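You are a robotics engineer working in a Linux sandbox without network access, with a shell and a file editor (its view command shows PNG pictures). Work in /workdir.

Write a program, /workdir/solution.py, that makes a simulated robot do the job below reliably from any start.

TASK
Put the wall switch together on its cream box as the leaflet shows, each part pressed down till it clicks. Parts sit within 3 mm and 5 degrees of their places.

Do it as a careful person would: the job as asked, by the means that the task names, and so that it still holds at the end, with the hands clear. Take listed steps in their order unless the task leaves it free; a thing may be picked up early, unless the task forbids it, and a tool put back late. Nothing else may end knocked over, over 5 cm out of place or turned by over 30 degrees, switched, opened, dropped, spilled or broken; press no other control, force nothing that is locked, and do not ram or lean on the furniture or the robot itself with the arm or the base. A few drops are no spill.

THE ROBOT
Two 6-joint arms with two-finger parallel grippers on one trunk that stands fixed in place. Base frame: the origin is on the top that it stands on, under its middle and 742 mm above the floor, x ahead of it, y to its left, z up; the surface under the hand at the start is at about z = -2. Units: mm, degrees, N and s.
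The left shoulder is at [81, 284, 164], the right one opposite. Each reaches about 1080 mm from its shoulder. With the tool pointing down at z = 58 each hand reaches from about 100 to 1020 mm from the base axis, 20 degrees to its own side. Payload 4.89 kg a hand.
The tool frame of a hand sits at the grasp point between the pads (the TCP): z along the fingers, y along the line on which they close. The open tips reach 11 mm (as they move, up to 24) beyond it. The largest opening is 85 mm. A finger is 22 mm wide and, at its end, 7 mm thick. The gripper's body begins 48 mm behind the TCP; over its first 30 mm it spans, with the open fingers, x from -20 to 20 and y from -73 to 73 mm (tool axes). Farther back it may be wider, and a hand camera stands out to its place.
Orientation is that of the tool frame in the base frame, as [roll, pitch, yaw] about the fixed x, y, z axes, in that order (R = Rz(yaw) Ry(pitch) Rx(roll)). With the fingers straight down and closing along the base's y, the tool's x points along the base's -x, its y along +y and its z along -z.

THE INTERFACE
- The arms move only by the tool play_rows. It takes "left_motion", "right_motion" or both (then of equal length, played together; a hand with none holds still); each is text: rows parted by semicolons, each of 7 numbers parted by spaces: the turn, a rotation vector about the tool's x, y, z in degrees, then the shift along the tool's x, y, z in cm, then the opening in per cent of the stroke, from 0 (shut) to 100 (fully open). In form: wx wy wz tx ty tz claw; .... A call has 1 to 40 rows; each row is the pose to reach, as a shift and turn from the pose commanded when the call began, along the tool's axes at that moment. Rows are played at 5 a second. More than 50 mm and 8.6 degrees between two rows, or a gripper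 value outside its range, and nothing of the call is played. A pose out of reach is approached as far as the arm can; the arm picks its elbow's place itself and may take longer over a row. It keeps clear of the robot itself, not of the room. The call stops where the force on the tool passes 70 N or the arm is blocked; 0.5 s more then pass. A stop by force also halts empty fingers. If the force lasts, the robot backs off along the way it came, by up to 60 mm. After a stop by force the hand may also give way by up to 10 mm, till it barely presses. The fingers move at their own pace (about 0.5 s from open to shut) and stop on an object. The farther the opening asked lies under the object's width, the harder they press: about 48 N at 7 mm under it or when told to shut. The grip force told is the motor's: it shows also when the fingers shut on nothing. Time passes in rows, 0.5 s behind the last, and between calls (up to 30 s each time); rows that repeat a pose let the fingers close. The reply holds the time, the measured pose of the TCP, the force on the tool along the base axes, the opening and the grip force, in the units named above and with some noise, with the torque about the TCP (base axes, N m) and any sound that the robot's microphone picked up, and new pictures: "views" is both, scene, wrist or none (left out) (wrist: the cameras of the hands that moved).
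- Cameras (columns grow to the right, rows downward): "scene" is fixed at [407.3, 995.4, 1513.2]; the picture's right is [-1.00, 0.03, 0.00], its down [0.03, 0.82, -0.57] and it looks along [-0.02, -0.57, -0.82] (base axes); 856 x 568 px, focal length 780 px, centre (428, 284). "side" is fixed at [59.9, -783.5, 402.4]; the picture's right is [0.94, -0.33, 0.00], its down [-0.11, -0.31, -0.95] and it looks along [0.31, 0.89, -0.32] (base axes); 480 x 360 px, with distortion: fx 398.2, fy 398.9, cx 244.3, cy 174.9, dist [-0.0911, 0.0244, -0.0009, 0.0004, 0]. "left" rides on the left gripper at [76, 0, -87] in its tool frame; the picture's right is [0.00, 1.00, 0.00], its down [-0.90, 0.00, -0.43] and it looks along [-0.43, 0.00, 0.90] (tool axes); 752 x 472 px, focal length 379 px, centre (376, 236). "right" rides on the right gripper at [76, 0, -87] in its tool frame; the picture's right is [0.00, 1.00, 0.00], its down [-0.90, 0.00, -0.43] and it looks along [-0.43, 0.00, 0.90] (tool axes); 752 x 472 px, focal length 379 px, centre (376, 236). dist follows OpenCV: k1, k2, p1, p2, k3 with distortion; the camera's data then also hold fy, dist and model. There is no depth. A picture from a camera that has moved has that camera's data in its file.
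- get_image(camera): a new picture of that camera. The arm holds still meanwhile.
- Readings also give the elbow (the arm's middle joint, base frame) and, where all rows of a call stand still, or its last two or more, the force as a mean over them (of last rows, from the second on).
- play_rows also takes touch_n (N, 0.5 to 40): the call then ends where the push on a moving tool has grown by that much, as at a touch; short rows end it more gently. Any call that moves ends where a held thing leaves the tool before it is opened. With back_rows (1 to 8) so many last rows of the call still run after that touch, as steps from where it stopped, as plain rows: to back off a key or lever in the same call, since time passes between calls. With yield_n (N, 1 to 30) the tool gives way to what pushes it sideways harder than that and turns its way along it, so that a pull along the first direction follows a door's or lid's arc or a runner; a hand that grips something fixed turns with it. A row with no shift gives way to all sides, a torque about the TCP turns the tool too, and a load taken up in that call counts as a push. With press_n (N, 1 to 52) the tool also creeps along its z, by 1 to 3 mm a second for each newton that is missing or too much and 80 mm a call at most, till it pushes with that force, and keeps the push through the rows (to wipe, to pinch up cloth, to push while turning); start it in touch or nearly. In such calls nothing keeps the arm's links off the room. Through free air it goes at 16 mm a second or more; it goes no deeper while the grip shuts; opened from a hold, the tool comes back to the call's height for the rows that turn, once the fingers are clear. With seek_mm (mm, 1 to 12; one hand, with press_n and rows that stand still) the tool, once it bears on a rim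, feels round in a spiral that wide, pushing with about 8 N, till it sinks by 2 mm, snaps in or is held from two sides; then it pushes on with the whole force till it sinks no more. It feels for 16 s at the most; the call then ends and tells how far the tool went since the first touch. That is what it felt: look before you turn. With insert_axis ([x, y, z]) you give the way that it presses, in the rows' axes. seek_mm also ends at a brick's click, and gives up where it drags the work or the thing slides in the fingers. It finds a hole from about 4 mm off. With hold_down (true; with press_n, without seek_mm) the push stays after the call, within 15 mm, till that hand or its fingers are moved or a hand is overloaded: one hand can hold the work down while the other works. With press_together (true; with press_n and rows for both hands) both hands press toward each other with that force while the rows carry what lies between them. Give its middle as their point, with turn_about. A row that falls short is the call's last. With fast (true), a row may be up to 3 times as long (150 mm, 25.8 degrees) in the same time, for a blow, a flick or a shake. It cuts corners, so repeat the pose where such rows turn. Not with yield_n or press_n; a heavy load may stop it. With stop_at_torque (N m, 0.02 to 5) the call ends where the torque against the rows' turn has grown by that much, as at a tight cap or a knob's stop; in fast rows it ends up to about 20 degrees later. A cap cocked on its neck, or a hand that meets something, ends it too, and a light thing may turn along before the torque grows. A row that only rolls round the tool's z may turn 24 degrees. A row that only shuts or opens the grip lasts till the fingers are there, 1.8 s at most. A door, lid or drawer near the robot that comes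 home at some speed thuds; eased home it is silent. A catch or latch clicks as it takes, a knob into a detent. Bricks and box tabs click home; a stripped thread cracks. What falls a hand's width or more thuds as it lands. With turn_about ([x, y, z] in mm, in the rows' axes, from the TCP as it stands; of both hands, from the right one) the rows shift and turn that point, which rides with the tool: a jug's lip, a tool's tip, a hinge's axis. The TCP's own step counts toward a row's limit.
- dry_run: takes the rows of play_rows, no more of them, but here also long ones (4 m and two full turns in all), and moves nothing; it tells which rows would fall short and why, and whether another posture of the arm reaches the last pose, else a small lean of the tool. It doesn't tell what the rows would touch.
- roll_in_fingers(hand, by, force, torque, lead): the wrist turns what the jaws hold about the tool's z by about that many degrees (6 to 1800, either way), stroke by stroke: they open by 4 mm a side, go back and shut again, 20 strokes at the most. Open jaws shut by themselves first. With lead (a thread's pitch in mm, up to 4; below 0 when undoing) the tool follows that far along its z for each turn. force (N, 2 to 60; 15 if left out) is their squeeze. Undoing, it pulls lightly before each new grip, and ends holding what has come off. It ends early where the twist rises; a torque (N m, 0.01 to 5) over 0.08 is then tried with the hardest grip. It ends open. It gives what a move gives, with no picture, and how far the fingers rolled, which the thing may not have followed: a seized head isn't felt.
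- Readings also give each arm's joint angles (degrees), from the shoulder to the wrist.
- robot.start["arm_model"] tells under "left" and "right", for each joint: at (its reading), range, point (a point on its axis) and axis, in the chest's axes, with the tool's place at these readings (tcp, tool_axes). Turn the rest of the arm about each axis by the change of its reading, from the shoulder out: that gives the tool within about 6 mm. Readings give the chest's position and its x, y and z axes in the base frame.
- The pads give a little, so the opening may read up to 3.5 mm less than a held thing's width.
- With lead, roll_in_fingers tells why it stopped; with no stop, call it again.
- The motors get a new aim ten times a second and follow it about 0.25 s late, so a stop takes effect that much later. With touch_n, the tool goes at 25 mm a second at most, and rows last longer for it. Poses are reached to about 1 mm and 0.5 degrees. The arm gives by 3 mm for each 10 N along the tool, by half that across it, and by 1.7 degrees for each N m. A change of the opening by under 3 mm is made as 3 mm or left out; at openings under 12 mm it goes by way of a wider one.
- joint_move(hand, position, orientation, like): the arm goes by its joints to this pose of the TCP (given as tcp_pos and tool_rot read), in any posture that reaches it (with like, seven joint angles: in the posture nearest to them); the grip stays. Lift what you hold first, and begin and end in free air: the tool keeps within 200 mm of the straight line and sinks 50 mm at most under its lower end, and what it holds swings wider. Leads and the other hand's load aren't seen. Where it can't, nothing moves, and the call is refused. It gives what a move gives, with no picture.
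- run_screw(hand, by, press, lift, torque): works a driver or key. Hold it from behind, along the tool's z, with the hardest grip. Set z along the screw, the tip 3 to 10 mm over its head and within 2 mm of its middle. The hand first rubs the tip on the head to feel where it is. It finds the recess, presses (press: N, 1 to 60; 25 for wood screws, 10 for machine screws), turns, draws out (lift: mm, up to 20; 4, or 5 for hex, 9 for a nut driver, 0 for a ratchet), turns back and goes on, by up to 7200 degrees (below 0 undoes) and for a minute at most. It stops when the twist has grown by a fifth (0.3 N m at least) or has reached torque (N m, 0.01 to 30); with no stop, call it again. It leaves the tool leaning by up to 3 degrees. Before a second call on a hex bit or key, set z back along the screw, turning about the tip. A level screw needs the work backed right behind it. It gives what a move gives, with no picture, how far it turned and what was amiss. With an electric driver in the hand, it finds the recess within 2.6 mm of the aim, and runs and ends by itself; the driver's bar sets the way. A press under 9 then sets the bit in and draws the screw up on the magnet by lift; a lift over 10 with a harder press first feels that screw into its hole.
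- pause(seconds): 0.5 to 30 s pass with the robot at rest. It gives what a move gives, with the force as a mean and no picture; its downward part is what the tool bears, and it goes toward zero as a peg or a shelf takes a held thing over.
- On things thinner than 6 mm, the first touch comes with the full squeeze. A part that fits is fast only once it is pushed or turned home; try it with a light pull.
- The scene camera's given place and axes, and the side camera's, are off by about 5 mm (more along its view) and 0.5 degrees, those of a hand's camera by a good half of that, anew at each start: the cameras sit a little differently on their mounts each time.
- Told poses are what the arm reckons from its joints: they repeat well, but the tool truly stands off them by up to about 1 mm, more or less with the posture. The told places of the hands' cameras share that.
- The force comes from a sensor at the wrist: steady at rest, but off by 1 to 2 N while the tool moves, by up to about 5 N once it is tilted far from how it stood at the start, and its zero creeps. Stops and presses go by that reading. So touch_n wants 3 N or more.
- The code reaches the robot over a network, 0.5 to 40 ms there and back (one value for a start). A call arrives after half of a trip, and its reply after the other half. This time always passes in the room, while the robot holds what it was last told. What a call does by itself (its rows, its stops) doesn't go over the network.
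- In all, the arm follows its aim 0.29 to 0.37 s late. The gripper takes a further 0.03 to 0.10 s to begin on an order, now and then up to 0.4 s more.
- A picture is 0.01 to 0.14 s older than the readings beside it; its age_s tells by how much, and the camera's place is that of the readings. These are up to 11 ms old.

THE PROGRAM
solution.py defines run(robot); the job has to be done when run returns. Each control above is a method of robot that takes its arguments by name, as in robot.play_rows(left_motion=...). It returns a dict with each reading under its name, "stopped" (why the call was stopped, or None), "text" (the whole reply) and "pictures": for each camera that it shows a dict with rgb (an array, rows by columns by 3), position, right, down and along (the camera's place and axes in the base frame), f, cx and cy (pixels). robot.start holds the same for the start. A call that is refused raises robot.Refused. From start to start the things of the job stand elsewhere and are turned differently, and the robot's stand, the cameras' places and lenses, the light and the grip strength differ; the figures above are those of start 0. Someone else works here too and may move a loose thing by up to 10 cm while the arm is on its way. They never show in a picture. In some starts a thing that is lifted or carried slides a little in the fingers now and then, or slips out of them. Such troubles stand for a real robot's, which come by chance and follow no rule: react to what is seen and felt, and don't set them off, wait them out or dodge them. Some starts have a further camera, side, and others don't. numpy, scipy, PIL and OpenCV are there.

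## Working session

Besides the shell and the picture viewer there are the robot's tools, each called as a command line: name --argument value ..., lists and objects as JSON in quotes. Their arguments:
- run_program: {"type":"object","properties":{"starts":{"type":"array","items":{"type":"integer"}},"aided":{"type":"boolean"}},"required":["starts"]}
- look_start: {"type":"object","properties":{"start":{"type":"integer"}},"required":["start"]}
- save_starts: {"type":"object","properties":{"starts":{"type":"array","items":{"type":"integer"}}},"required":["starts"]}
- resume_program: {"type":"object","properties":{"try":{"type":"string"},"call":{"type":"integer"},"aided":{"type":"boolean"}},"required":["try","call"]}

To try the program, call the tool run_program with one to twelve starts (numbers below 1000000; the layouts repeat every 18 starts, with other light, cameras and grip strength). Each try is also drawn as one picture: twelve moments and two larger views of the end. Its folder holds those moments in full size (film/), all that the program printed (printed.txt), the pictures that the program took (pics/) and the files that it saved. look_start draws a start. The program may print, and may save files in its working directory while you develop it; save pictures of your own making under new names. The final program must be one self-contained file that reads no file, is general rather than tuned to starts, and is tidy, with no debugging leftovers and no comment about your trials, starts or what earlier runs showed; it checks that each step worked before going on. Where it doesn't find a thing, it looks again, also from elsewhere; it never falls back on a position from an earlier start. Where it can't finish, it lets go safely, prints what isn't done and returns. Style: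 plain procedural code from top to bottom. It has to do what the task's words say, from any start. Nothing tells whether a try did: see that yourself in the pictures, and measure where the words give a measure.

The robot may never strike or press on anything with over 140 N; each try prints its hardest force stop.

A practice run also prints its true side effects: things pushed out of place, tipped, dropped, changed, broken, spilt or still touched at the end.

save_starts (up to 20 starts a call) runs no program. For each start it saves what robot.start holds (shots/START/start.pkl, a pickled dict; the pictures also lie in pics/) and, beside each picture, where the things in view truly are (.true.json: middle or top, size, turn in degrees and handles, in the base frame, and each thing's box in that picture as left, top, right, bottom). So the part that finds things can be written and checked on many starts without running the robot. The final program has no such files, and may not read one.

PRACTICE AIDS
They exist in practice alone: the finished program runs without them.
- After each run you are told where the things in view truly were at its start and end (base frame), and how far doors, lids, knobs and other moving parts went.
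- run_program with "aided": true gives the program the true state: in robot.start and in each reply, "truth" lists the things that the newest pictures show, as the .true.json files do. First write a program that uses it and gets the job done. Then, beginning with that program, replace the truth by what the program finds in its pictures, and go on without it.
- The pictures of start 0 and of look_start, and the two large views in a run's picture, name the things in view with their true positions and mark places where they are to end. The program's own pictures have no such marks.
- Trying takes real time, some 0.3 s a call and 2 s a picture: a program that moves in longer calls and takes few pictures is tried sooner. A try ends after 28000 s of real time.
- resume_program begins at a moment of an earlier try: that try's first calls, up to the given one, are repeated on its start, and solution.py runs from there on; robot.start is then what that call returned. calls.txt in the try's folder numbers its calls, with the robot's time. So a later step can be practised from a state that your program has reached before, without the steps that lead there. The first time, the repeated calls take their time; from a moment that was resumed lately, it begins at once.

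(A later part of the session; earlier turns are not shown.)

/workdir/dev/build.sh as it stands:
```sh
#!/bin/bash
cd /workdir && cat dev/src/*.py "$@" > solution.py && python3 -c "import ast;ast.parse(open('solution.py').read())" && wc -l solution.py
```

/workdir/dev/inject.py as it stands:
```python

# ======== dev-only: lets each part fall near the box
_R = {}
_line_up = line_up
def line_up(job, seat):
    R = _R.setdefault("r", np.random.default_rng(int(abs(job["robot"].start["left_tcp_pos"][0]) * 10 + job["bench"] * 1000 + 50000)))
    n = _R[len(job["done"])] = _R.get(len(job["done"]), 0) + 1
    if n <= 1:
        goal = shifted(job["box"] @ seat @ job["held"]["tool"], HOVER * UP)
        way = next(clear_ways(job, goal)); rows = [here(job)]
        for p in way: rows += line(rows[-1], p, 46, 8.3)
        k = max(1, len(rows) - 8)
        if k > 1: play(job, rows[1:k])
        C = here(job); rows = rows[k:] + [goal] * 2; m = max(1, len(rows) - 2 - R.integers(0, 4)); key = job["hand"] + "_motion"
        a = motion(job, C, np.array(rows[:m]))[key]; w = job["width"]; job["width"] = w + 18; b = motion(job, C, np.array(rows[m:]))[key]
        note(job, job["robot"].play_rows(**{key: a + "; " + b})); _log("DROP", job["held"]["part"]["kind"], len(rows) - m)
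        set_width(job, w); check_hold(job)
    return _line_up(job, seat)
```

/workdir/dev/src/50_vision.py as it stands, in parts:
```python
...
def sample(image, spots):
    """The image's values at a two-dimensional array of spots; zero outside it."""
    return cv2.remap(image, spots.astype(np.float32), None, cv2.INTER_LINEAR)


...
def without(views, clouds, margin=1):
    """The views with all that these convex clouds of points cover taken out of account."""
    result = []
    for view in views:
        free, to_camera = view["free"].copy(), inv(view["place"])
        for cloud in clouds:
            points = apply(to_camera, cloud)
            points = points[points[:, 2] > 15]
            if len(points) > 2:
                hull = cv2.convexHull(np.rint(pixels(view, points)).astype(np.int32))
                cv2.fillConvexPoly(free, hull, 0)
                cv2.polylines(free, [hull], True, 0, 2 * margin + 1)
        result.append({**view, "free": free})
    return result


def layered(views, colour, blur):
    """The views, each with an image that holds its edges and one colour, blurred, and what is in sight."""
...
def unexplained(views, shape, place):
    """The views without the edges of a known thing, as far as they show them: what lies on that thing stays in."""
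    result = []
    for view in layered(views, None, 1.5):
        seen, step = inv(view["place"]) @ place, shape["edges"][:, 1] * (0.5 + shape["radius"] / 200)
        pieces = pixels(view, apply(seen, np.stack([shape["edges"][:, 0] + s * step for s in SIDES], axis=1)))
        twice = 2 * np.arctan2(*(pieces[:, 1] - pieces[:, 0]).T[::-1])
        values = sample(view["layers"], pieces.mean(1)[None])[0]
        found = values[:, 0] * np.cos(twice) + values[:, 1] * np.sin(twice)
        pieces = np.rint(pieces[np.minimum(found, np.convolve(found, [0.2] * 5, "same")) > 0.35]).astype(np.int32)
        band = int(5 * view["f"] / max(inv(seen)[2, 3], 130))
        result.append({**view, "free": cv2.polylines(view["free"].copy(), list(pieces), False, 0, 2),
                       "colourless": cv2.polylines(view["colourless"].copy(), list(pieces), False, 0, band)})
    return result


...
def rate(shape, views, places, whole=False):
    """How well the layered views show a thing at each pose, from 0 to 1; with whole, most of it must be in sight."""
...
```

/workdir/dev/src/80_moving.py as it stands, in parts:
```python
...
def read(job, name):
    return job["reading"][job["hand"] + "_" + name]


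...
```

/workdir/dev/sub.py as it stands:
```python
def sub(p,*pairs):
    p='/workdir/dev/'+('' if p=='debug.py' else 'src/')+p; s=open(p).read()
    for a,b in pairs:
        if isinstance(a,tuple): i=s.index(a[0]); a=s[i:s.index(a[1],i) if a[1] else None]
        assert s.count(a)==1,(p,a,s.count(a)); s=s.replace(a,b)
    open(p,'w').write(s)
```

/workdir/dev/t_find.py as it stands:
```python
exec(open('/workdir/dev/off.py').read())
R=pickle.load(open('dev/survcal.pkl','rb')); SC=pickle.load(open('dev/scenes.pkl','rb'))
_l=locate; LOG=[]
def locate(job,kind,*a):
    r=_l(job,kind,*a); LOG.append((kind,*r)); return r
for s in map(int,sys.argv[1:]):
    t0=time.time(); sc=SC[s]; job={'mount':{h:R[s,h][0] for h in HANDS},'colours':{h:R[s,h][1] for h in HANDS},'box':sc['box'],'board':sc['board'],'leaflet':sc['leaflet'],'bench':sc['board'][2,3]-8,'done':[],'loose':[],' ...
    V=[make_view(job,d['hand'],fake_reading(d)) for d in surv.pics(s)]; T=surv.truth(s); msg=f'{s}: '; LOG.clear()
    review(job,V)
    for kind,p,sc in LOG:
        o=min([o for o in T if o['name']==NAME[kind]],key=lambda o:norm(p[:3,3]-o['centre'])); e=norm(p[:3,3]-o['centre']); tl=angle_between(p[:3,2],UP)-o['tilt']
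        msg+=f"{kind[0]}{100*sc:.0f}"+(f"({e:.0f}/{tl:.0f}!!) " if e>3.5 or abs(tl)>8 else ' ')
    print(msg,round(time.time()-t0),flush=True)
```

run_program --starts '[41,42,43,44,45,46,47,48,49,50,51,52]' --aided true

```text
start 41: the program ran to its end; ended at 606 s after 346 calls; force stops 0; side effects: none; picture: runs/019_start41/film.png
truly, at the start (base frame, mm): support frame middle [230.0, 364.0, 5.0], turned -175.0 degrees; switch mechanism middle [169.0, 131.0, 10.0], turned 18.0 degrees; switch mechanism middle [287.0, 151.0, 6.0], turned 0.0 degrees; slim outlet insert middle [185.0, 273.0, 10.0], turned 59.0 degrees; rocker key middle [284.0, -194.0, -2.0], turned -178.0 degrees; rocker key middle [261.0, -119.0, 6.0], turned 123.0 degrees; cover plate middle [264.0, -289.0, 6.0], turned -164.0 degrees; wall switch leaflet middle [463.0, 36.0, 124.0], turned -91.0 degrees
truly, at the end (base frame, mm): support frame middle [217.0, 29.0, 30.0], turned 90.0 degrees; switch mechanism middle [216.0, 53.0, 29.0], turned -90.0 degrees; switch mechanism middle [217.0, 5.0, 29.0], turned 90.0 degrees; slim outlet insert middle [217.0, 29.0, 33.0], turned -90.0 degrees; rocker key middle [217.0, 5.0, 47.0], turned -90.0 degrees; rocker key middle [217.0, 53.0, 47.0], turned 90.0 degrees; cover plate middle [217.0, 29.0, 42.0], turned -89.0 degrees; surface box middle [217.0, 29.0, 17.0], turned -90.0 degrees; wall switch board middle [216.0, 29.0, 0.0], turned -90.0 degrees; wall switch leaflet middle [463.0, 36.0, 124.0], turned -91.0 degrees
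The frame clicked into place.
The mechanism clicked into place.
The mechanism clicked into place.
The outlet clicked into place.
The rocker clicked into place.
The rocker clicked into place.
The cover clicked into place.
VERDICT 7/7 in place, clicks 7
clock 606 real 1063 cpu 141 calls 284 pics 52

start 42: the program ran to its end; ended at 637 s after 360 calls; force stops 0; side effects: none; picture: runs/019_start42/film.png
truly, at the start (base frame, mm): support frame middle [270.0, 323.0, 11.0], turned 60.0 degrees; switch mechanism middle [308.0, 212.0, 12.0], turned 1.0 degrees; switch mechanism middle [174.0, 241.0, 13.0], turned -179.0 degrees; slim outlet insert middle [313.0, 58.0, 11.0], turned 1.0 degrees; rocker key middle [238.0, -173.0, 11.0], turned 67.0 degrees; rocker key middle [317.0, -163.0, 3.0], turned 0.0 degrees; cover plate middle [297.0, -351.0, 12.0], turned 40.0 degrees; wall switch leaflet middle [476.0, 9.0, 129.0], turned -89.0 degrees
truly, at the end (base frame, mm): support frame middle [246.0, -29.0, 35.0], turned -89.0 degrees; switch mechanism middle [246.0, -5.0, 35.0], turned -88.0 degrees; switch mechanism middle [247.0, -53.0, 34.0], turned 91.0 degrees; slim outlet insert middle [246.0, -29.0, 38.0], turned -89.0 degrees; rocker key middle [247.0, -53.0, 52.0], turned 92.0 degrees; rocker key middle [246.0, -5.0, 53.0], turned -89.0 degrees; cover plate middle [246.0, -29.0, 47.0], turned 92.0 degrees; surface box middle [246.0, -29.0, 22.0], turned -89.0 degrees; wall switch board middle [245.0, -30.0, 5.0], turned -89.0 degrees; wall switch leaflet middle [476.0, 9.0, 129.0], turned -89.0 degrees
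The frame clicked into place.
The mechanism clicked into place.
The mechanism clicked into place.
The outlet clicked into place.
The rocker clicked into place.
The rocker clicked into place.
The cover clicked into place.
VERDICT 7/7 in place, clicks 7
clock 637 real 1165 cpu 157 calls 302 pics 54

start 43: the program ran to its end; ended at 623 s after 363 calls; force stops 0; side effects: none; picture: runs/019_start43/film.png
truly, at the start (base frame, mm): support frame middle [280.0, 218.0, 12.0], turned -43.0 degrees; switch mechanism middle [263.0, 118.0, 17.0], turned 66.0 degrees; switch mechanism middle [181.0, 108.0, 17.0], turned 116.0 degrees; slim outlet insert middle [178.0, 271.0, 17.0], turned 55.0 degrees; rocker key middle [208.0, -201.0, 13.0], turned 77.0 degrees; rocker key middle [289.0, -288.0, 6.0], turned 36.0 degrees; cover plate middle [234.0, -411.0, 14.0], turned -136.0 degrees; wall switch leaflet middle [469.0, -124.0, 131.0], turned -73.0 degrees
truly, at the end (base frame, mm): support frame middle [217.0, -65.0, 37.0], turned -89.0 degrees; switch mechanism middle [217.0, -41.0, 36.0], turned 91.0 degrees; switch mechanism middle [218.0, -89.0, 36.0], turned 91.0 degrees; slim outlet insert middle [217.0, -65.0, 40.0], turned -89.0 degrees; rocker key middle [217.0, -41.0, 54.0], turned 91.0 degrees; rocker key middle [218.0, -89.0, 54.0], turned 91.0 degrees; cover plate middle [217.0, -65.0, 49.0], turned -89.0 degrees; surface box middle [217.0, -65.0, 24.0], turned -89.0 degrees; wall switch board middle [216.0, -64.0, 7.0], turned -89.0 degrees; wall switch leaflet middle [469.0, -124.0, 131.0], turned -73.0 degrees
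The frame clicked into place.
The mechanism clicked into place.
The mechanism clicked into place.
The outlet clicked into place.
The rocker clicked into place.
The rocker clicked into place.
The cover clicked into place.
VERDICT 7/7 in place, clicks 7
clock 623 real 1077 cpu 151 calls 298 pics 55

start 44: the program did not end by itself; ended at 35 s after 28 calls; force stops 0; side effects: none; picture: runs/019_start44/film.png
truly, at the start (base frame, mm): support frame middle [136.0, 149.0, 9.0], turned -77.0 degrees; switch mechanism middle [208.0, 202.0, 9.0], turned 13.0 degrees; switch mechanism middle [166.0, -34.0, 12.0], turned -159.0 degrees; slim outlet insert middle [238.0, 53.0, 10.0], turned 13.0 degrees; rocker key middle [262.0, -206.0, 8.0], turned 83.0 degrees; rocker key middle [229.0, -294.0, 8.0], turned -77.0 degrees; cover plate middle [257.0, -373.0, 11.0], turned 24.0 degrees; wall switch leaflet middle [425.0, -55.0, 126.0], turned -73.0 degrees; red tape gun middle [271.0, -830.0, 22.0], turned 23.0 degrees; surface box middle [209.0, -125.0, 19.0], turned -77.0 degrees; wall switch board middle [209.0, -125.0, 2.0], turned -77.0 degrees; brown carton left top flap middle [356.0, -1009.0, 2.0], turned to 0.0 degrees (shut 90.0, open 0.0); brown carton left wall middle [276.0, -1027.0, 2.0], turned to 2.0 degrees (shut 90.0, open 0.0)
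truly, at the end (base frame, mm): support frame middle [136.0, 149.0, 9.0], turned -77.0 degrees; switch mechanism middle [208.0, 202.0, 9.0], turned 13.0 degrees; switch mechanism middle [166.0, -34.0, 12.0], turned -159.0 degrees; slim outlet insert middle [238.0, 53.0, 10.0], turned 13.0 degrees; rocker key middle [262.0, -206.0, 8.0], turned 83.0 degrees; rocker key middle [229.0, -294.0, 8.0], turned -77.0 degrees; cover plate middle [257.0, -373.0, 11.0], turned 24.0 degrees; surface box middle [209.0, -125.0, 19.0], turned -77.0 degrees; wall switch board middle [209.0, -125.0, 2.0], turned -77.0 degrees; wall switch leaflet middle [425.0, -55.0, 126.0], turned -73.0 degrees
truly, parts that move: brown carton left top flap turns from 90 (shut) to 0 (open) degrees: 0 at the start, 0 to 0 on the way, 0 at the end; brown carton left wall turns from 90 (shut) to 0 (open) degrees: 2 at the start, 2 to 2 on the way, 2 at the end

start 45: the program did not end by itself; ended at 34 s after 28 calls; force stops 0; side effects: none; picture: runs/019_start45/film.png
truly, at the start (base frame, mm): support frame middle [217.0, 290.0, 11.0], turned -99.0 degrees; switch mechanism middle [145.0, 241.0, 16.0], turned -19.0 degrees; switch mechanism middle [220.0, 113.0, 16.0], turned -127.0 degrees; slim outlet insert middle [246.0, 36.0, 16.0], turned -180.0 degrees; rocker key middle [235.0, -277.0, 11.0], turned 62.0 degrees; rocker key middle [298.0, -200.0, 11.0], turned 87.0 degrees; cover plate middle [271.0, -395.0, 14.0], turned 31.0 degrees; wall switch leaflet middle [470.0, -28.0, 129.0], turned -90.0 degrees
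truly, at the end (base frame, mm): support frame middle [217.0, 290.0, 11.0], turned -99.0 degrees; switch mechanism middle [145.0, 241.0, 16.0], turned -19.0 degrees; switch mechanism middle [220.0, 113.0, 16.0], turned -127.0 degrees; slim outlet insert middle [246.0, 36.0, 16.0], turned -180.0 degrees; rocker key middle [235.0, -277.0, 11.0], turned 62.0 degrees; rocker key middle [298.0, -200.0, 11.0], turned 87.0 degrees; cover plate middle [271.0, -395.0, 14.0], turned 31.0 degrees; surface box middle [228.0, -66.0, 23.0], turned -83.0 degrees; wall switch board middle [228.0, -66.0, 6.0], turned -83.0 degrees; wall switch leaflet middle [470.0, -28.0, 129.0], turned -90.0 degrees

start 46: the program ran to its end; ended at 715 s after 349 calls; force stops 0; side effects: none; picture: runs/019_start46/film.png
truly, at the start (base frame, mm): support frame middle [253.0, 219.0, 10.0], turned 79.0 degrees; switch mechanism middle [335.0, 252.0, 11.0], turned -14.0 degrees; switch mechanism middle [293.0, 122.0, 13.0], turned 27.0 degrees; slim outlet insert middle [208.0, 149.0, 13.0], turned 83.0 degrees; rocker key middle [166.0, -94.0, 9.0], turned -104.0 degrees; rocker key middle [234.0, -169.0, 5.0], turned -129.0 degrees; cover plate middle [140.0, -271.0, 12.0], turned -6.0 degrees; wall switch leaflet middle [454.0, 31.0, 127.0], turned -103.0 degrees
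truly, at the end (base frame, mm): support frame middle [212.0, 12.0, 33.0], turned 76.0 degrees; switch mechanism middle [217.0, 35.0, 32.0], turned 76.0 degrees; switch mechanism middle [206.0, -12.0, 32.0], turned 76.0 degrees; slim outlet insert middle [212.0, 12.0, 36.0], turned -104.0 degrees; rocker key middle [206.0, -12.0, 51.0], turned -104.0 degrees; rocker key middle [218.0, 35.0, 50.0], turned -104.0 degrees; cover plate middle [212.0, 12.0, 45.0], turned 76.0 degrees; surface box middle [212.0, 12.0, 20.0], turned -104.0 degrees; wall switch board middle [211.0, 13.0, 3.0], turned -104.0 degrees; wall switch leaflet middle [454.0, 31.0, 127.0], turned -103.0 degrees
The frame clicked into place.
The mechanism clicked into place.
The mechanism clicked into place.
The outlet clicked into place.
The rocker clicked into place.
The rocker clicked into place.
The cover clicked into place.
VERDICT 7/7 in place, clicks 7
clock 714 real 1233 cpu 154 calls 287 pics 55

start 47: the program ran to its end; ended at 574 s after 346 calls; force stops 0; side effects: none; picture: runs/019_start47/film.png
truly, at the start (base frame, mm): support frame middle [268.0, 291.0, 6.0], turned 139.0 degrees; switch mechanism middle [273.0, 93.0, 9.0], turned -25.0 degrees; switch mechanism middle [203.0, 137.0, 14.0], turned -96.0 degrees; slim outlet insert middle [288.0, 149.0, 7.0], turned -4.0 degrees; rocker key middle [247.0, -145.0, 5.0], turned -20.0 degrees; rocker key middle [167.0, -147.0, 5.0], turned -170.0 degrees; cover plate middle [247.0, -353.0, 5.0], turned -18.0 degrees; wall switch leaflet middle [452.0, -42.0, 123.0], turned -90.0 degrees
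truly, at the end (base frame, mm): support frame middle [212.0, -12.0, 30.0], turned 86.0 degrees; switch mechanism middle [210.0, -36.0, 29.0], turned 86.0 degrees; switch mechanism middle [214.0, 12.0, 29.0], turned -94.0 degrees; slim outlet insert middle [212.0, -12.0, 32.0], turned -94.0 degrees; rocker key middle [214.0, 12.0, 46.0], turned -94.0 degrees; rocker key middle [211.0, -36.0, 46.0], turned -94.0 degrees; cover plate middle [212.0, -12.0, 41.0], turned 86.0 degrees; surface box middle [212.0, -12.0, 16.0], turned -94.0 degrees; wall switch board middle [211.0, -11.0, -1.0], turned -94.0 degrees; wall switch leaflet middle [452.0, -42.0, 123.0], turned -90.0 degrees
The frame clicked into place.
The mechanism clicked into place.
The mechanism clicked into place.
The outlet clicked into place.
Trying again: the rocker is not in the fingers
The rocker clicked into place.
The rocker clicked into place.
The cover clicked into place.
VERDICT 7/7 in place, clicks 7
clock 574 real 1047 cpu 149 calls 286 pics 54

start 48: the program ran to its end; ended at 624 s after 365 calls; force stops 0; side effects: none; picture: runs/019_start48/film.png
truly, at the start (base frame, mm): support frame middle [258.0, 268.0, 12.0], turned -79.0 degrees; switch mechanism middle [301.0, 154.0, 12.0], turned -15.0 degrees; switch mechanism middle [289.0, -183.0, 11.0], turned -3.0 degrees; slim outlet insert middle [210.0, 118.0, 15.0], turned -82.0 degrees; rocker key middle [203.0, -161.0, 10.0], turned -93.0 degrees; rocker key middle [200.0, -216.0, 10.0], turned -93.0 degrees; cover plate middle [234.0, -380.0, 12.0], turned 142.0 degrees; wall switch leaflet middle [459.0, -100.0, 128.0], turned -87.0 degrees; surface box middle [227.0, -47.0, 22.0], turned -93.0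 degrees; wall switch board middle [227.0, -47.0, 5.0], turned -93.0 degrees
truly, at the end (base frame, mm): support frame middle [228.0, -48.0, 35.0], turned -93.0 degrees; switch mechanism middle [226.0, -72.0, 34.0], turned -93.0 degrees; switch mechanism middle [229.0, -24.0, 34.0], turned -93.0 degrees; slim outlet insert middle [228.0, -48.0, 37.0], turned -93.0 degrees; rocker key middle [229.0, -25.0, 52.0], turned -93.0 degrees; rocker key middle [226.0, -72.0, 51.0], turned -93.0 degrees; cover plate middle [228.0, -48.0, 46.0], turned -94.0 degrees; surface box middle [228.0, -48.0, 22.0], turned -93.0 degrees; wall switch board middle [227.0, -47.0, 5.0], turned -93.0 degrees; wall switch leaflet middle [459.0, -100.0, 128.0], turned -87.0 degrees
The frame clicked into place.
The mechanism clicked into place.
The mechanism clicked into place.
The outlet clicked into place.
The rocker clicked into place.
The rocker clicked into place.
The cover clicked into place.
VERDICT 7/7 in place, clicks 7
clock 624 real 1090 cpu 164 calls 301 pics 56

start 49: the program ran to its end; ended at 575 s after 319 calls; force stops 0; side effects: none; picture: runs/019_start49/film.png
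truly, at the start (base frame, mm): support frame middle [350.0, 267.0, 10.0], turned -32.0 degrees; switch mechanism middle [317.0, 91.0, 12.0], turned -12.0 degrees; switch mechanism middle [223.0, 193.0, 13.0], turned -130.0 degrees; slim outlet insert middle [226.0, 109.0, 13.0], turned -145.0 degrees; rocker key middle [248.0, -146.0, 9.0], turned -171.0 degrees; rocker key middle [181.0, -156.0, 9.0], turned -102.0 degrees; cover plate middle [226.0, -334.0, 9.0], turned 167.0 degrees; wall switch leaflet middle [471.0, -90.0, 127.0], turned -96.0 degrees
truly, at the end (base frame, mm): support frame middle [235.0, 5.0, 34.0], turned -102.0 degrees; switch mechanism middle [230.0, -19.0, 33.0], turned -102.0 degrees; switch mechanism middle [240.0, 28.0, 34.0], turned -102.0 degrees; slim outlet insert middle [235.0, 5.0, 36.0], turned -102.0 degrees; rocker key middle [241.0, 28.0, 51.0], turned 78.0 degrees; rocker key middle [230.0, -19.0, 50.0], turned -102.0 degrees; cover plate middle [235.0, 5.0, 45.0], turned -103.0 degrees; surface box middle [235.0, 5.0, 20.0], turned -102.0 degrees; wall switch board middle [235.0, 6.0, 3.0], turned -102.0 degrees; wall switch leaflet middle [471.0, -90.0, 127.0], turned -96.0 degrees
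The frame clicked into place.
The mechanism clicked into place.
The mechanism clicked into place.
The outlet clicked into place.
The rocker clicked into place.
The rocker clicked into place.
The cover clicked into place.
VERDICT 7/7 in place, clicks 7
clock 575 real 1069 cpu 157 calls 263 pics 52

start 50: the program did not end by itself; ended at 34 s after 28 calls; force stops 0; side effects: none; picture: runs/019_start50/film.png
truly, at the start (base frame, mm): support frame middle [241.0, 279.0, 8.0], turned 148.0 degrees; switch mechanism middle [271.0, 185.0, 11.0], turned 28.0 degrees; switch mechanism middle [282.0, -90.0, 9.0], turned 17.0 degrees; slim outlet insert middle [222.0, 116.0, 11.0], turned -62.0 degrees; rocker key middle [263.0, -183.0, 7.0], turned 124.0 degrees; rocker key middle [197.0, -167.0, 7.0], turned -91.0 degrees; cover plate middle [225.0, -320.0, 11.0], turned -75.0 degrees; wall switch leaflet middle [446.0, 11.0, 125.0], turned -86.0 degrees
truly, at the end (base frame, mm): support frame middle [241.0, 279.0, 8.0], turned 148.0 degrees; switch mechanism middle [271.0, 185.0, 11.0], turned 28.0 degrees; switch mechanism middle [282.0, -90.0, 9.0], turned 17.0 degrees; slim outlet insert middle [222.0, 116.0, 11.0], turned -62.0 degrees; rocker key middle [263.0, -183.0, 7.0], turned 124.0 degrees; rocker key middle [197.0, -167.0, 7.0], turned -91.0 degrees; cover plate middle [225.0, -320.0, 11.0], turned -75.0 degrees; surface box middle [218.0, 3.0, 18.0], turned -91.0 degrees; wall switch board middle [218.0, 3.0, 1.0], turned -91.0 degrees; wall switch leaflet middle [446.0, 11.0, 125.0], turned -86.0 degrees

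start 51: the program ran to its end; ended at 545 s after 328 calls; force stops 0; side effects: none; picture: runs/019_start51/film.png
truly, at the start (base frame, mm): support frame middle [309.0, 339.0, 8.0], turned -110.0 degrees; switch mechanism middle [267.0, 235.0, 16.0], turned -98.0 degrees; switch mechanism middle [306.0, 132.0, 11.0], turned -177.0 degrees; slim outlet insert middle [224.0, 152.0, 11.0], turned 95.0 degrees; rocker key middle [211.0, -65.0, 6.0], turned -101.0 degrees; rocker key middle [255.0, -132.0, 6.0], turned 135.0 degrees; cover plate middle [230.0, -259.0, 8.0], turned -156.0 degrees; wall switch leaflet middle [507.0, 31.0, 124.0], turned -99.0 degrees
truly, at the end (base frame, mm): support frame middle [251.0, 44.0, 31.0], turned -101.0 degrees; switch mechanism middle [255.0, 67.0, 30.0], turned -101.0 degrees; switch mechanism middle [246.0, 20.0, 30.0], turned 79.0 degrees; slim outlet insert middle [251.0, 44.0, 33.0], turned -101.0 degrees; rocker key middle [247.0, 20.0, 47.0], turned -100.0 degrees; rocker key middle [255.0, 67.0, 48.0], turned -101.0 degrees; cover plate middle [251.0, 44.0, 42.0], turned -101.0 degrees; surface box middle [251.0, 44.0, 18.0], turned -101.0 degrees; wall switch board middle [250.0, 45.0, 1.0], turned -101.0 degrees; wall switch leaflet middle [507.0, 31.0, 124.0], turned -99.0 degrees
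The frame clicked into place.
The mechanism clicked into place.
The mechanism clicked into place.
The outlet clicked into place.
The rocker clicked into place.
The rocker clicked into place.
The cover clicked into place.
VERDICT 7/7 in place, clicks 7
clock 546 real 1021 cpu 162 calls 269 pics 53

start 52: the program ran to its end; ended at 758 s after 396 calls; force stops 0; side effects: none; picture: runs/019_start52/film.png
truly, at the start (base frame, mm): support frame middle [122.0, 220.0, 15.0], turned 114.0 degrees; switch mechanism middle [178.0, 123.0, 18.0], turned 15.0 degrees; switch mechanism middle [40.0, 211.0, 17.0], turned -167.0 degrees; slim outlet insert middle [208.0, 43.0, 16.0], turned 13.0 degrees; rocker key middle [94.0, 51.0, 14.0], turned 13.0 degrees; rocker key middle [219.0, -454.0, 10.0], turned 3.0 degrees; cover plate middle [317.0, -416.0, 13.0], turned -24.0 degrees; wall switch leaflet middle [407.0, 3.0, 132.0], turned -90.0 degrees
truly, at the end (base frame, mm): support frame middle [178.0, -98.0, 38.0], turned 103.0 degrees; switch mechanism middle [183.0, -122.0, 37.0], turned 103.0 degrees; switch mechanism middle [172.0, -75.0, 37.0], turned 103.0 degrees; slim outlet insert middle [178.0, -98.0, 41.0], turned -77.0 degrees; rocker key middle [172.0, -75.0, 55.0], turned 103.0 degrees; rocker key middle [184.0, -122.0, 55.0], turned 103.0 degrees; cover plate middle [178.0, -98.0, 50.0], turned 103.0 degrees; surface box middle [178.0, -98.0, 25.0], turned -77.0 degrees; wall switch board middle [177.0, -99.0, 8.0], turned -77.0 degrees; wall switch leaflet middle [407.0, 3.0, 132.0], turned -90.0 degrees
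The frame clicked into place.
The mechanism clicked into place.
The mechanism clicked into place.
The outlet clicked into place.
The rocker clicked into place.
The rocker clicked into place.
The cover clicked into place.
VERDICT 7/7 in place, clicks 7
clock 758 real 1227 cpu 194 calls 321 pics 60
```

```bash
cd /workdir
for s in 44 45 50; do echo "== $s"; ls runs/019_start$s | tr '\n' ' '; cat runs/019_start$s/printed.txt; tail -n 3 runs/019_start$s/log.txt | cut -c1-160; tail -n 2 runs/019_start$s/calls.txt; done; echo; for s in 41 42 43 46 47 48 49 51 52; do echo -n "$s: "; grep "^search" runs/019_start$s/log.txt | sed 's/.*(\([0-9.]*\)s)/\1/' | sort -n | tail -n 2 | tr '\n' ' '; done; free -m; cat /sys/fs/cgroup/memory.max 2>/dev/null
```

```text
== 44
calls.txt film film.png log.txt pics printed.txt solution.py search ['review'] mechanism 0.61 [166.5 -34.2  14.9] y-113.0 t93.3 err [ 0.5 -0.2  2.9] tilt 90 (16.9s)
search ['review'] mechanism 0.59 [207.  200.5   9. ] y-166.2 t75.9 err [-1.  -1.5 -0. ] tilt 78 (1.2s)
search ['review'] rocker 0.73 [ 262.1 -206.    14.2] y-97.0 t169.1 err [0.1 0.  6.2] tilt 0 (1.0s)
27 35.4 s play_rows
28 35.4 s get_image
== 45
calls.txt film film.png log.txt pics printed.txt solution.py search ['review'] cover 0.73 [ 269.4 -395.1   14.7] y-149.2 t11.7 err [-1.6 -0.1  0.7] tilt 12 (1.1s)
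search ['review'] frame 0.69 [217.4 290.1  10.7] y81.4 t8.2 err [ 0.4  0.1 -0.3] tilt 9 (1.4s)
search ['review'] outlet 0.58 [246.2  35.8  14.9] y16.6 t88.7 err [ 0.2 -0.2 -1.1] tilt 90 (1.3s)
27 33.8 s play_rows
28 33.8 s get_image
== 50
calls.txt film film.png log.txt pics printed.txt solution.py search ['review'] frame 0.71 [241.2 277.4   7.7] y148.5 t0.5 err [ 0.2 -1.6 -0.3] tilt 0 (1.5s)
search ['review'] outlet 0.67 [221.4 115.2  11.6] y98.6 t87.6 err [-0.6 -0.8  0.6] tilt 90 (1.2s)
search ['review'] mechanism 0.69 [284.4 -90.6   8.9] y-166.5 t92.1 err [ 2.4 -0.6 -0.1] tilt 92 (1.1s)
27 33.6 s play_rows
28 33.6 s get_image

41: 3.0 7.4 42: 5.5 7.1 43: 3.0 8.2 46: 2.9 8.2 47: 2.0 2.8 48: 3.1 3.3 49: 5.0 11.5 51: 3.6 4.9 52: 2.9 11.2                total        used        free      shared  buff/cache   available
Mem:            3984         329        3703          13         153        3655
Swap:              0           0           0
```

```bash
cd /workdir && export OMP_NUM_THREADS=1 OPENBLAS_NUM_THREADS=1; for s in 5 8; do python3 - $s <<'E'
import resource,sys
exec(open('dev/t_find.py').read())
print('peak MB',resource.getrusage(resource.RUSAGE_SELF).ru_maxrss//1024)
E
done
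```

```text
5: c80 f77 o75 m75 m73 r82 r81  13
peak MB 629
8: c80 f65 o73 m70 m69 r81 r72  19
peak MB 1542
```

```bash
cd /workdir
python3 - <<'E'
exec(open('dev/sub.py').read())
sub('50_vision.py',('''    for view in layered(views, None, 1.5):
''','''    for view in views:
'''),('''sample(view["layers"], pieces.mean(1)[None])[0]''','''sample(layered([view], None, 1.5)[0]["layers"], pieces.mean(1)[None])[0]'''))
E
export OMP_NUM_THREADS=1 OPENBLAS_NUM_THREADS=1; for s in 8; do python3 - $s <<'E'
import resource,sys
exec(open('dev/t_find.py').read())
print('peak MB',resource.getrusage(resource.RUSAGE_SELF).ru_maxrss//1024)
E
done; rm -rf dev/src_v2; cp -r dev/src dev/src_v2; dev/build.sh dev/debug.py dev/inject.py; df -h /workdir | tail -1
```

```text
8: c80 f65 o73 m70 m69 r81 r72  19
peak MB 323
1584 solution.py
/dev/vda        252G  3.4G   78G   5% /
```

run_program --starts '[29,36,37,38,39,40]' --aided true

```text
start 29: the program ran to its end; ended at 1216 s after 671 calls; force stops 0; side effects: none; picture: runs/020_start29/film.png
truly, at the start (base frame, mm): support frame middle [268.0, 291.0, 11.0], turned 139.0 degrees; switch mechanism middle [273.0, 93.0, 14.0], turned -25.0 degrees; switch mechanism middle [203.0, 137.0, 19.0], turned -96.0 degrees; slim outlet insert middle [288.0, 149.0, 11.0], turned -4.0 degrees; rocker key middle [247.0, -145.0, 9.0], turned -20.0 degrees; rocker key middle [167.0, -147.0, 9.0], turned -170.0 degrees; cover plate middle [247.0, -353.0, 9.0], turned -18.0 degrees; wall switch leaflet middle [452.0, -42.0, 127.0], turned -90.0 degrees
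truly, at the end (base frame, mm): support frame middle [212.0, -11.0, 34.0], turned 86.0 degrees; switch mechanism middle [211.0, -35.0, 33.0], turned -94.0 degrees; switch mechanism middle [214.0, 13.0, 33.0], turned -94.0 degrees; slim outlet insert middle [212.0, -11.0, 36.0], turned -94.0 degrees; rocker key middle [211.0, -35.0, 50.0], turned -94.0 degrees; rocker key middle [214.0, 13.0, 51.0], turned 86.0 degrees; cover plate middle [212.0, -11.0, 45.0], turned 86.0 degrees; surface box middle [212.0, -11.0, 21.0], turned -94.0 degrees; wall switch board middle [211.0, -11.0, 4.0], turned -94.0 degrees; wall switch leaflet middle [452.0, -42.0, 127.0], turned -90.0 degrees
Trying again: the frame is not in the fingers
The frame clicked into place.
Trying again: the mechanism is not in the fingers
The mechanism clicked into place.
Trying again: the mechanism is not in the fingers
The mechanism clicked into place.
Trying again: the outlet is not in the fingers
The outlet clicked into place.
Trying again: the rocker is not in the fingers
The rocker clicked into place.
Trying again: the rocker is not in the fingers
Trying again: there is no way to take hold of the rocker
Trying again: there is no way to take hold of the rocker
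Trying again: there is no way to take hold of the rocker
Trying again: there is no way to take hold of the rocker
Trying again: there is no way to take hold of the rocker
Trying again: there is no way to take hold of the rocker
Trying again: there is no way to take hold of the rocker
The rocker clicked into place.
Trying again: the cover is not in the fingers
The cover clicked into place.
VERDICT 7/7 in place, clicks 7
clock 1216 real 1683 cpu 407 calls 523 pics 133

start 36: the program ran to its end; ended at 1113 s after 606 calls; force stops 0; side effects: none; picture: runs/020_start36/film.png
truly, at the start (base frame, mm): support frame middle [296.0, 321.0, 13.0], turned -21.0 degrees; switch mechanism middle [339.0, 81.0, 8.0], turned 1.0 degrees; switch mechanism middle [302.0, 222.0, 16.0], turned -75.0 degrees; slim outlet insert middle [197.0, 208.0, 16.0], turned 176.0 degrees; rocker key middle [288.0, -65.0, 12.0], turned 112.0 degrees; rocker key middle [214.0, -103.0, 12.0], turned -94.0 degrees; cover plate middle [260.0, -251.0, 13.0], turned 14.0 degrees; wall switch leaflet middle [499.0, 81.0, 130.0], turned -87.0 degrees; surface box middle [245.0, 65.0, 23.0], turned -94.0 degrees; wall switch board middle [245.0, 65.0, 6.0], turned -94.0 degrees
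truly, at the end (base frame, mm): support frame middle [245.0, 66.0, 36.0], turned -94.0 degrees; switch mechanism middle [243.0, 42.0, 36.0], turned 86.0 degrees; switch mechanism middle [247.0, 90.0, 36.0], turned -94.0 degrees; slim outlet insert middle [245.0, 66.0, 39.0], turned -94.0 degrees; rocker key middle [243.0, 42.0, 53.0], turned -94.0 degrees; rocker key middle [247.0, 90.0, 54.0], turned -94.0 degrees; cover plate middle [245.0, 66.0, 48.0], turned -94.0 degrees; surface box middle [245.0, 66.0, 23.0], turned -94.0 degrees; wall switch board middle [245.0, 65.0, 6.0], turned -94.0 degrees; wall switch leaflet middle [499.0, 81.0, 130.0], turned -87.0 degrees
Trying again: the frame is not in the fingers
The frame clicked into place.
Trying again: the mechanism is not in the fingers
The mechanism clicked into place.
Trying again: the mechanism is not in the fingers
The mechanism clicked into place.
Trying again: the outlet is no longer where it was
Trying again: the outlet is not in the fingers
The outlet clicked into place.
Trying again: the rocker is not in the fingers
The rocker clicked into place.
Trying again: the rocker is not in the fingers
The rocker clicked into place.
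Trying again: the cover is not in the fingers
The cover clicked into place.
VERDICT 7/7 in place, clicks 7
clock 1113 real 1574 cpu 327 calls 485 pics 108

start 37: the program ran to its end; ended at 1222 s after 660 calls; force stops 0; side effects: none; picture: runs/020_start37/film.png
truly, at the start (base frame, mm): support frame middle [212.0, 291.0, 7.0], turned -57.0 degrees; switch mechanism middle [227.0, 71.0, 10.0], turned -99.0 degrees; switch mechanism middle [273.0, 170.0, 6.0], turned 17.0 degrees; slim outlet insert middle [172.0, 60.0, 10.0], turned 136.0 degrees; rocker key middle [227.0, -389.0, 1.0], turned 43.0 degrees; rocker key middle [285.0, -145.0, 5.0], turned 103.0 degrees; cover plate middle [334.0, -315.0, 5.0], turned 12.0 degrees; wall switch leaflet middle [470.0, 43.0, 123.0], turned -94.0 degrees; surface box middle [230.0, -30.0, 17.0], turned -82.0 degrees; wall switch board middle [230.0, -30.0, 0.0], turned -82.0 degrees
truly, at the end (base frame, mm): support frame middle [231.0, -30.0, 30.0], turned -82.0 degrees; switch mechanism middle [234.0, -54.0, 29.0], turned 98.0 degrees; switch mechanism middle [227.0, -6.0, 29.0], turned -82.0 degrees; slim outlet insert middle [231.0, -30.0, 32.0], turned -82.0 degrees; rocker key middle [228.0, -6.0, 47.0], turned -83.0 degrees; rocker key middle [234.0, -54.0, 47.0], turned 98.0 degrees; cover plate middle [231.0, -30.0, 42.0], turned 97.0 degrees; surface box middle [231.0, -30.0, 17.0], turned -82.0 degrees; wall switch board middle [230.0, -30.0, 0.0], turned -82.0 degrees; wall switch leaflet middle [470.0, 43.0, 123.0], turned -94.0 degrees
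Trying again: the frame is not in the fingers
The frame clicked into place.
Trying again: the mechanism is not in the fingers
Trying again: the mechanism doesn't go into its place
The mechanism clicked into place.
Trying again: the mechanism is not in the fingers
The mechanism clicked into place.
Trying again: the outlet is not in the fingers
The outlet clicked into place.
Trying again: the rocker is not in the fingers
The rocker clicked into place.
Trying again: the rocker is not in the fingers
The rocker clicked into place.
Trying again: the cover is not in the fingers
The cover clicked into place.
VERDICT 7/7 in place, clicks 7
clock 1222 real 1694 cpu 353 calls 528 pics 112

start 38: the program ran to its end; ended at 1163 s after 606 calls; force stops 0; side effects: none; picture: runs/020_start38/film.png
truly, at the start (base frame, mm): support frame middle [158.0, 223.0, 9.0], turned -72.0 degrees; switch mechanism middle [246.0, 152.0, 7.0], turned 5.0 degrees; switch mechanism middle [235.0, 87.0, 12.0], turned -88.0 degrees; slim outlet insert middle [160.0, 123.0, 12.0], turned 155.0 degrees; rocker key middle [277.0, -196.0, 7.0], turned 65.0 degrees; rocker key middle [297.0, -251.0, 7.0], turned -117.0 degrees; cover plate middle [292.0, -367.0, 13.0], turned -83.0 degrees; wall switch leaflet middle [444.0, -91.0, 125.0], turned -80.0 degrees
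truly, at the end (base frame, mm): support frame middle [222.0, -85.0, 32.0], turned 102.0 degrees; switch mechanism middle [227.0, -108.0, 32.0], turned 102.0 degrees; switch mechanism middle [217.0, -61.0, 32.0], turned 102.0 degrees; slim outlet insert middle [222.0, -85.0, 34.0], turned -79.0 degrees; rocker key middle [217.0, -61.0, 50.0], turned 102.0 degrees; rocker key middle [227.0, -108.0, 49.0], turned -78.0 degrees; cover plate middle [222.0, -85.0, 43.0], turned -78.0 degrees; surface box middle [222.0, -85.0, 19.0], turned -78.0 degrees; wall switch board middle [221.0, -84.0, 2.0], turned -78.0 degrees; wall switch leaflet middle [444.0, -91.0, 125.0], turned -80.0 degrees
Trying again: the frame is not in the fingers
The frame clicked into place.
Trying again: the mechanism is not in the fingers
The mechanism clicked into place.
Trying again: the mechanism is not in the fingers
Trying again: the mechanism doesn't go into its place
The mechanism clicked into place.
Trying again: the outlet is not in the fingers
The outlet clicked into place.
Trying again: the rocker is not in the fingers
The rocker clicked into place.
Trying again: the rocker is not in the fingers
The rocker clicked into place.
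Trying again: the cover is not in the fingers
Trying again: the cover is not in the fingers
The cover clicked into place.
VERDICT 7/7 in place, clicks 7
clock 1163 real 1614 cpu 324 calls 483 pics 110

start 39: the program ran to its end; ended at 1504 s after 829 calls; force stops 0; side effects: none; picture: runs/020_start39/film.png
truly, at the start (base frame, mm): support frame middle [246.0, 349.0, 10.0], turned -100.0 degrees; switch mechanism middle [310.0, 338.0, 13.0], turned 58.0 degrees; switch mechanism middle [308.0, 276.0, 9.0], turned -10.0 degrees; slim outlet insert middle [238.0, -62.0, 13.0], turned -28.0 degrees; rocker key middle [188.0, 215.0, 8.0], turned 27.0 degrees; rocker key middle [276.0, 191.0, 8.0], turned -68.0 degrees; cover plate middle [146.0, -254.0, 10.0], turned 170.0 degrees; wall switch leaflet middle [439.0, -36.0, 126.0], turned -98.0 degrees; surface box middle [209.0, 69.0, 20.0], turned -100.0 degrees; wall switch board middle [209.0, 69.0, 3.0], turned -100.0 degrees
truly, at the end (base frame, mm): support frame middle [209.0, 69.0, 33.0], turned -100.0 degrees; switch mechanism middle [205.0, 46.0, 32.0], turned 80.0 degrees; switch mechanism middle [213.0, 93.0, 32.0], turned 80.0 degrees; slim outlet insert middle [209.0, 69.0, 35.0], turned -100.0 degrees; rocker key middle [214.0, 93.0, 50.0], turned 81.0 degrees; rocker key middle [205.0, 46.0, 50.0], turned -100.0 degrees; cover plate middle [209.0, 69.0, 45.0], turned -100.0 degrees; surface box middle [209.0, 69.0, 20.0], turned -100.0 degrees; wall switch board middle [209.0, 69.0, 3.0], turned -100.0 degrees; wall switch leaflet middle [439.0, -36.0, 126.0], turned -98.0 degrees
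Trying again: the frame is not in the fingers
The frame clicked into place.
Trying again: the mechanism is not in the fingers
The mechanism clicked into place.
Trying again: the mechanism is not in the fingers
Trying again: there is no way to take hold of the mechanism
Trying again: there is no way to take hold of the mechanism
Trying again: there is no way to take hold of the mechanism
Trying again: there is no way to take hold of the mechanism
Trying again: the mechanism is not in the fingers
The mechanism clicked into place.
Trying again: the outlet is not in the fingers
The outlet clicked into place.
Trying again: the rocker is not in the fingers
Trying again: the right hand can't reach [203.  87. 106.]
The rocker clicked into place.
Trying again: the rocker is not in the fingers
The rocker clicked into place.
Trying again: the cover is not in the fingers
The cover clicked into place.
VERDICT 7/7 in place, clicks 7
clock 1504 real 2063 cpu 448 calls 649 pics 156

start 40: the program ran to its end; ended at 1337 s after 736 calls; force stops 0; side effects: none; picture: runs/020_start40/film.png
truly, at the start (base frame, mm): support frame middle [308.0, 334.0, 9.0], turned 167.0 degrees; switch mechanism middle [210.0, 307.0, 15.0], turned 179.0 degrees; switch mechanism middle [307.0, 122.0, 11.0], turned -5.0 degrees; slim outlet insert middle [309.0, 7.0, 7.0], turned -21.0 degrees; rocker key middle [247.0, -114.0, 11.0], turned 19.0 degrees; rocker key middle [249.0, 127.0, 11.0], turned 12.0 degrees; cover plate middle [187.0, -315.0, 15.0], turned 174.0 degrees; wall switch leaflet middle [461.0, -67.0, 129.0], turned -89.0 degrees
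truly, at the end (base frame, mm): support frame middle [222.0, -5.0, 35.0], turned 85.0 degrees; switch mechanism middle [224.0, 19.0, 34.0], turned -95.0 degrees; switch mechanism middle [219.0, -29.0, 34.0], turned -95.0 degrees; slim outlet insert middle [222.0, -5.0, 38.0], turned -95.0 degrees; rocker key middle [220.0, -29.0, 52.0], turned -96.0 degrees; rocker key middle [224.0, 19.0, 52.0], turned 84.0 degrees; cover plate middle [222.0, -5.0, 47.0], turned -95.0 degrees; surface box middle [222.0, -5.0, 22.0], turned -95.0 degrees; wall switch board middle [222.0, -4.0, 5.0], turned -95.0 degrees; wall switch leaflet middle [461.0, -67.0, 129.0], turned -89.0 degrees
Trying again: the frame is not in the fingers
The frame clicked into place.
Trying again: the mechanism is not in the fingers
The mechanism clicked into place.
Trying again: the mechanism is not in the fingers
The mechanism clicked into place.
Trying again: the outlet is not in the fingers
The outlet clicked into place.
Trying again: the rocker is not in the fingers
Trying again: the rocker is not in the fingers
The rocker clicked into place.
Trying again: the rocker is not in the fingers
Trying again: there is no way to take hold of the rocker
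Trying again: there is no way to take hold of the rocker
Trying again: there is no way to take hold of the rocker
Trying again: there is no way to take hold of the rocker
Trying again: there is no way to take hold of the rocker
Trying again: there is no way to take hold of the rocker
Trying again: there is no way to take hold of the rocker
Trying again: there is no way to take hold of the rocker
Trying again: there is no way to take hold of the rocker
The rocker clicked into place.
Trying again: the cover is not in the fingers
The cover clicked into place.
VERDICT 7/7 in place, clicks 7
clock 1336 real 1819 cpu 431 calls 566 pics 149
```

```bash
cd /workdir
dev/build.sh >/dev/null; for s in 29 39 40; do echo == $s; python3 - $s <<'E'
import sys
L=open('runs/020_start%s/log.txt'%sys.argv[1]).read().split('\n'); pic=None; on=0
for k,l in enumerate(L):
    if 'PIC' in l: pic=l.split()[-1]
    if l.startswith('PLAN'):
        if ' None ' in l and L[k-1].startswith('search') or on and L[k-1].startswith('search'): print(pic,l[:120],'|',L[k-1].split(']',1)[1][:16],L[k-1].split('err')[-1][:30])
        if L[k-1].startswith('search'): on=' None ' in l
E
done
```

```text
== 29
72 PLAN rocker [217.3 -94.5  13.7] y-88.7 t145.5 None (1.3s) |  rocker 0.61 [21  [-0.8  2.3 -4.4] tilt 147 (2.
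74 PLAN rocker [217.8 -93.9  13.9] y-88.5 t146.5 None (1.3s) |  rocker 0.63 [21  [-0.4  2.  -4.4] tilt 147 (2.
76 PLAN rocker [217.3 -93.5  13.3] y-89.0 t146.0 None (1.2s) |  rocker 0.64 [21  [-0.8  2.8 -4.3] tilt 147 (2.
78 PLAN rocker [217.5 -93.6  13.4] y-88.8 t146.0 None (1.2s) |  rocker 0.64 [21  [-0.7  2.8 -4.8] tilt 147 (2.
86 PLAN rocker [217.9 -94.3  14.3] y-88.8 t146.0 None (1.4s) |  rocker 0.61 [21  [-0.1 -1.1  1. ] tilt 147 (5.
88 PLAN rocker [218.1 -93.9  13.9] y-88.3 t162.4 None (1.2s) |  rocker 0.61 [21  [ 0.7  0.9 -3.4] tilt 147 (2.
90 PLAN rocker [218.  -93.8  13.1] y-88.4 t162.3 None (1.0s) |  rocker 0.62 [21  [ 0.   0.  -0.4] tilt 147 (2.
92 PLAN rocker [218.7 -93.7  12.9] y-88.6 t161.8 None (1.1s) |  rocker 0.63 [21  [ 0.7  1.1 -3.7] tilt 147 (2.
94 PLAN rocker [218.4 -94.2  11.9] y-90.8 t173.4 None (1.0s) |  rocker 0.63 [21  [ 0.3  0.2 -0.8] tilt 147 (2.
102 PLAN rocker [218.1 -94.3  15.2] y92.5 t145.8 ('left', 44.8, 57, 4, 58, '[ 11.1   0.  -16.2]', '[240.  135.   12.9] y40.0 |  rocker 0.61 [21  [ 0.1 -2.8  3.1] tilt 147 (8.
== 39
34 PLAN mechanism [113.    3.5   8.6] y15.3 t175.4 None (3.7s) |  mechanism 0.51  search ['review'] mechanism 0.
36 PLAN mechanism [115.4   2.7  10.3] y15.3 t168.0 None (4.2s) |  mechanism 0.59  search ['review'] mechanism 0.
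38 PLAN mechanism [115.2   3.5   9.3] y15.6 t179.5 None (3.5s) |  mechanism 0.66  search ['review'] mechanism 0.
40 PLAN mechanism [115.2   3.8  10.3] y16.4 t178.8 None (3.5s) |  mechanism 0.54  search ['review'] mechanism 0.
48 PLAN mechanism [114.9   4.   10. ] y15.8 t179.3 None (2.6s) |  mechanism 0.64  search ['review'] mechanism 0.
50 PLAN mechanism [117.3   4.1  10.1] y15.6 t175.8 None (2.7s) |  mechanism 0.63  search ['review'] mechanism 0.
52 PLAN mechanism [115.6   5.2   8.6] y15.4 t174.8 ('left', 45.0, 51, 31, 53, '[ 13.9   0.  -18. ]', '[ 90. 240.   4.] y-14 |  mechanism 0.60  search ['review'] mechanism 0.
== 40
88 PLAN rocker [ 135.3 -251.1    8.9] y104.6 t158.5 None (0.7s) |  rocker 0.68 [ 1  [ 0.3 -3.1 -2.1] tilt 157 (0.
90 PLAN rocker [ 135.5 -248.3    8.7] y104.4 t156.2 None (0.7s) |  rocker 0.74 [ 1  [ 0.5 -0.3 -2.3] tilt 157 (0.
92 PLAN rocker [ 135.9 -248.5    8.7] y105.0 t157.2 None (0.7s) |  rocker 0.71 [ 1  [ 0.9 -0.5 -2.3] tilt 157 (0.
94 PLAN rocker [ 135.3 -248.7    9.7] y105.0 t158.3 None (0.7s) |  rocker 0.74 [ 1  [ 0.3 -0.7 -1.3] tilt 157 (0.
96 PLAN rocker [ 135.8 -248.5    8.7] y105.1 t156.7 None (0.7s) |  rocker 0.69 [ 1  [ 0.8 -0.5 -2.3] tilt 157 (0.
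104 PLAN rocker [ 134.9 -250.6   12.9] y-75.3 t156.7 None (0.9s) |  rocker 0.66 [ 1  [-0.1 -2.6  1.9] tilt 157 (1.
106 PLAN rocker [ 135.4 -249.3   10.5] y-75.2 t157.0 None (0.7s) |  rocker 0.72 [ 1  [ 0.4 -1.3 -0.5] tilt 157 (0.
108 PLAN rocker [ 135.6 -249.4   10. ] y-75.1 t157.3 None (0.7s) |  rocker 0.73 [ 1  [ 0.6 -1.4 -1. ] tilt 157 (0.
110 PLAN rocker [ 135.4 -249.3   10.3] y-75.0 t157.0 None (0.7s) |  rocker 0.72 [ 1  [ 0.4 -1.3 -0.7] tilt 157 (0.
112 PLAN rocker [ 135.3 -249.4   10.9] y-75.2 t157.3 None (0.8s) |  rocker 0.75 [ 1  [ 0.3 -1.4 -0.1] tilt 157 (0.
120 PLAN rocker [ 137.1 -249.8   13.2] y104.3 t157.3 None (1.0s) |  rocker 0.67 [ 1  [ 2.1 -1.8  2.2] tilt 157 (1.
122 PLAN rocker [ 136.3 -249.2    8.7] y106.3 t152.4 None (0.7s) |  rocker 0.71 [ 1  [ 1.3 -1.2 -2.3] tilt 157 (0.
124 PLAN rocker [ 136.3 -248.1   13. ] y105.4 t156.9 ('right', 44.8, 57, 30, 94, '[ 14.4   3.4 -14. ]', '[ 390.  -360.     6 |  rocker 0.70 [ 1  [ 1.3 -0.1  2. ] tilt 157 (0.
```

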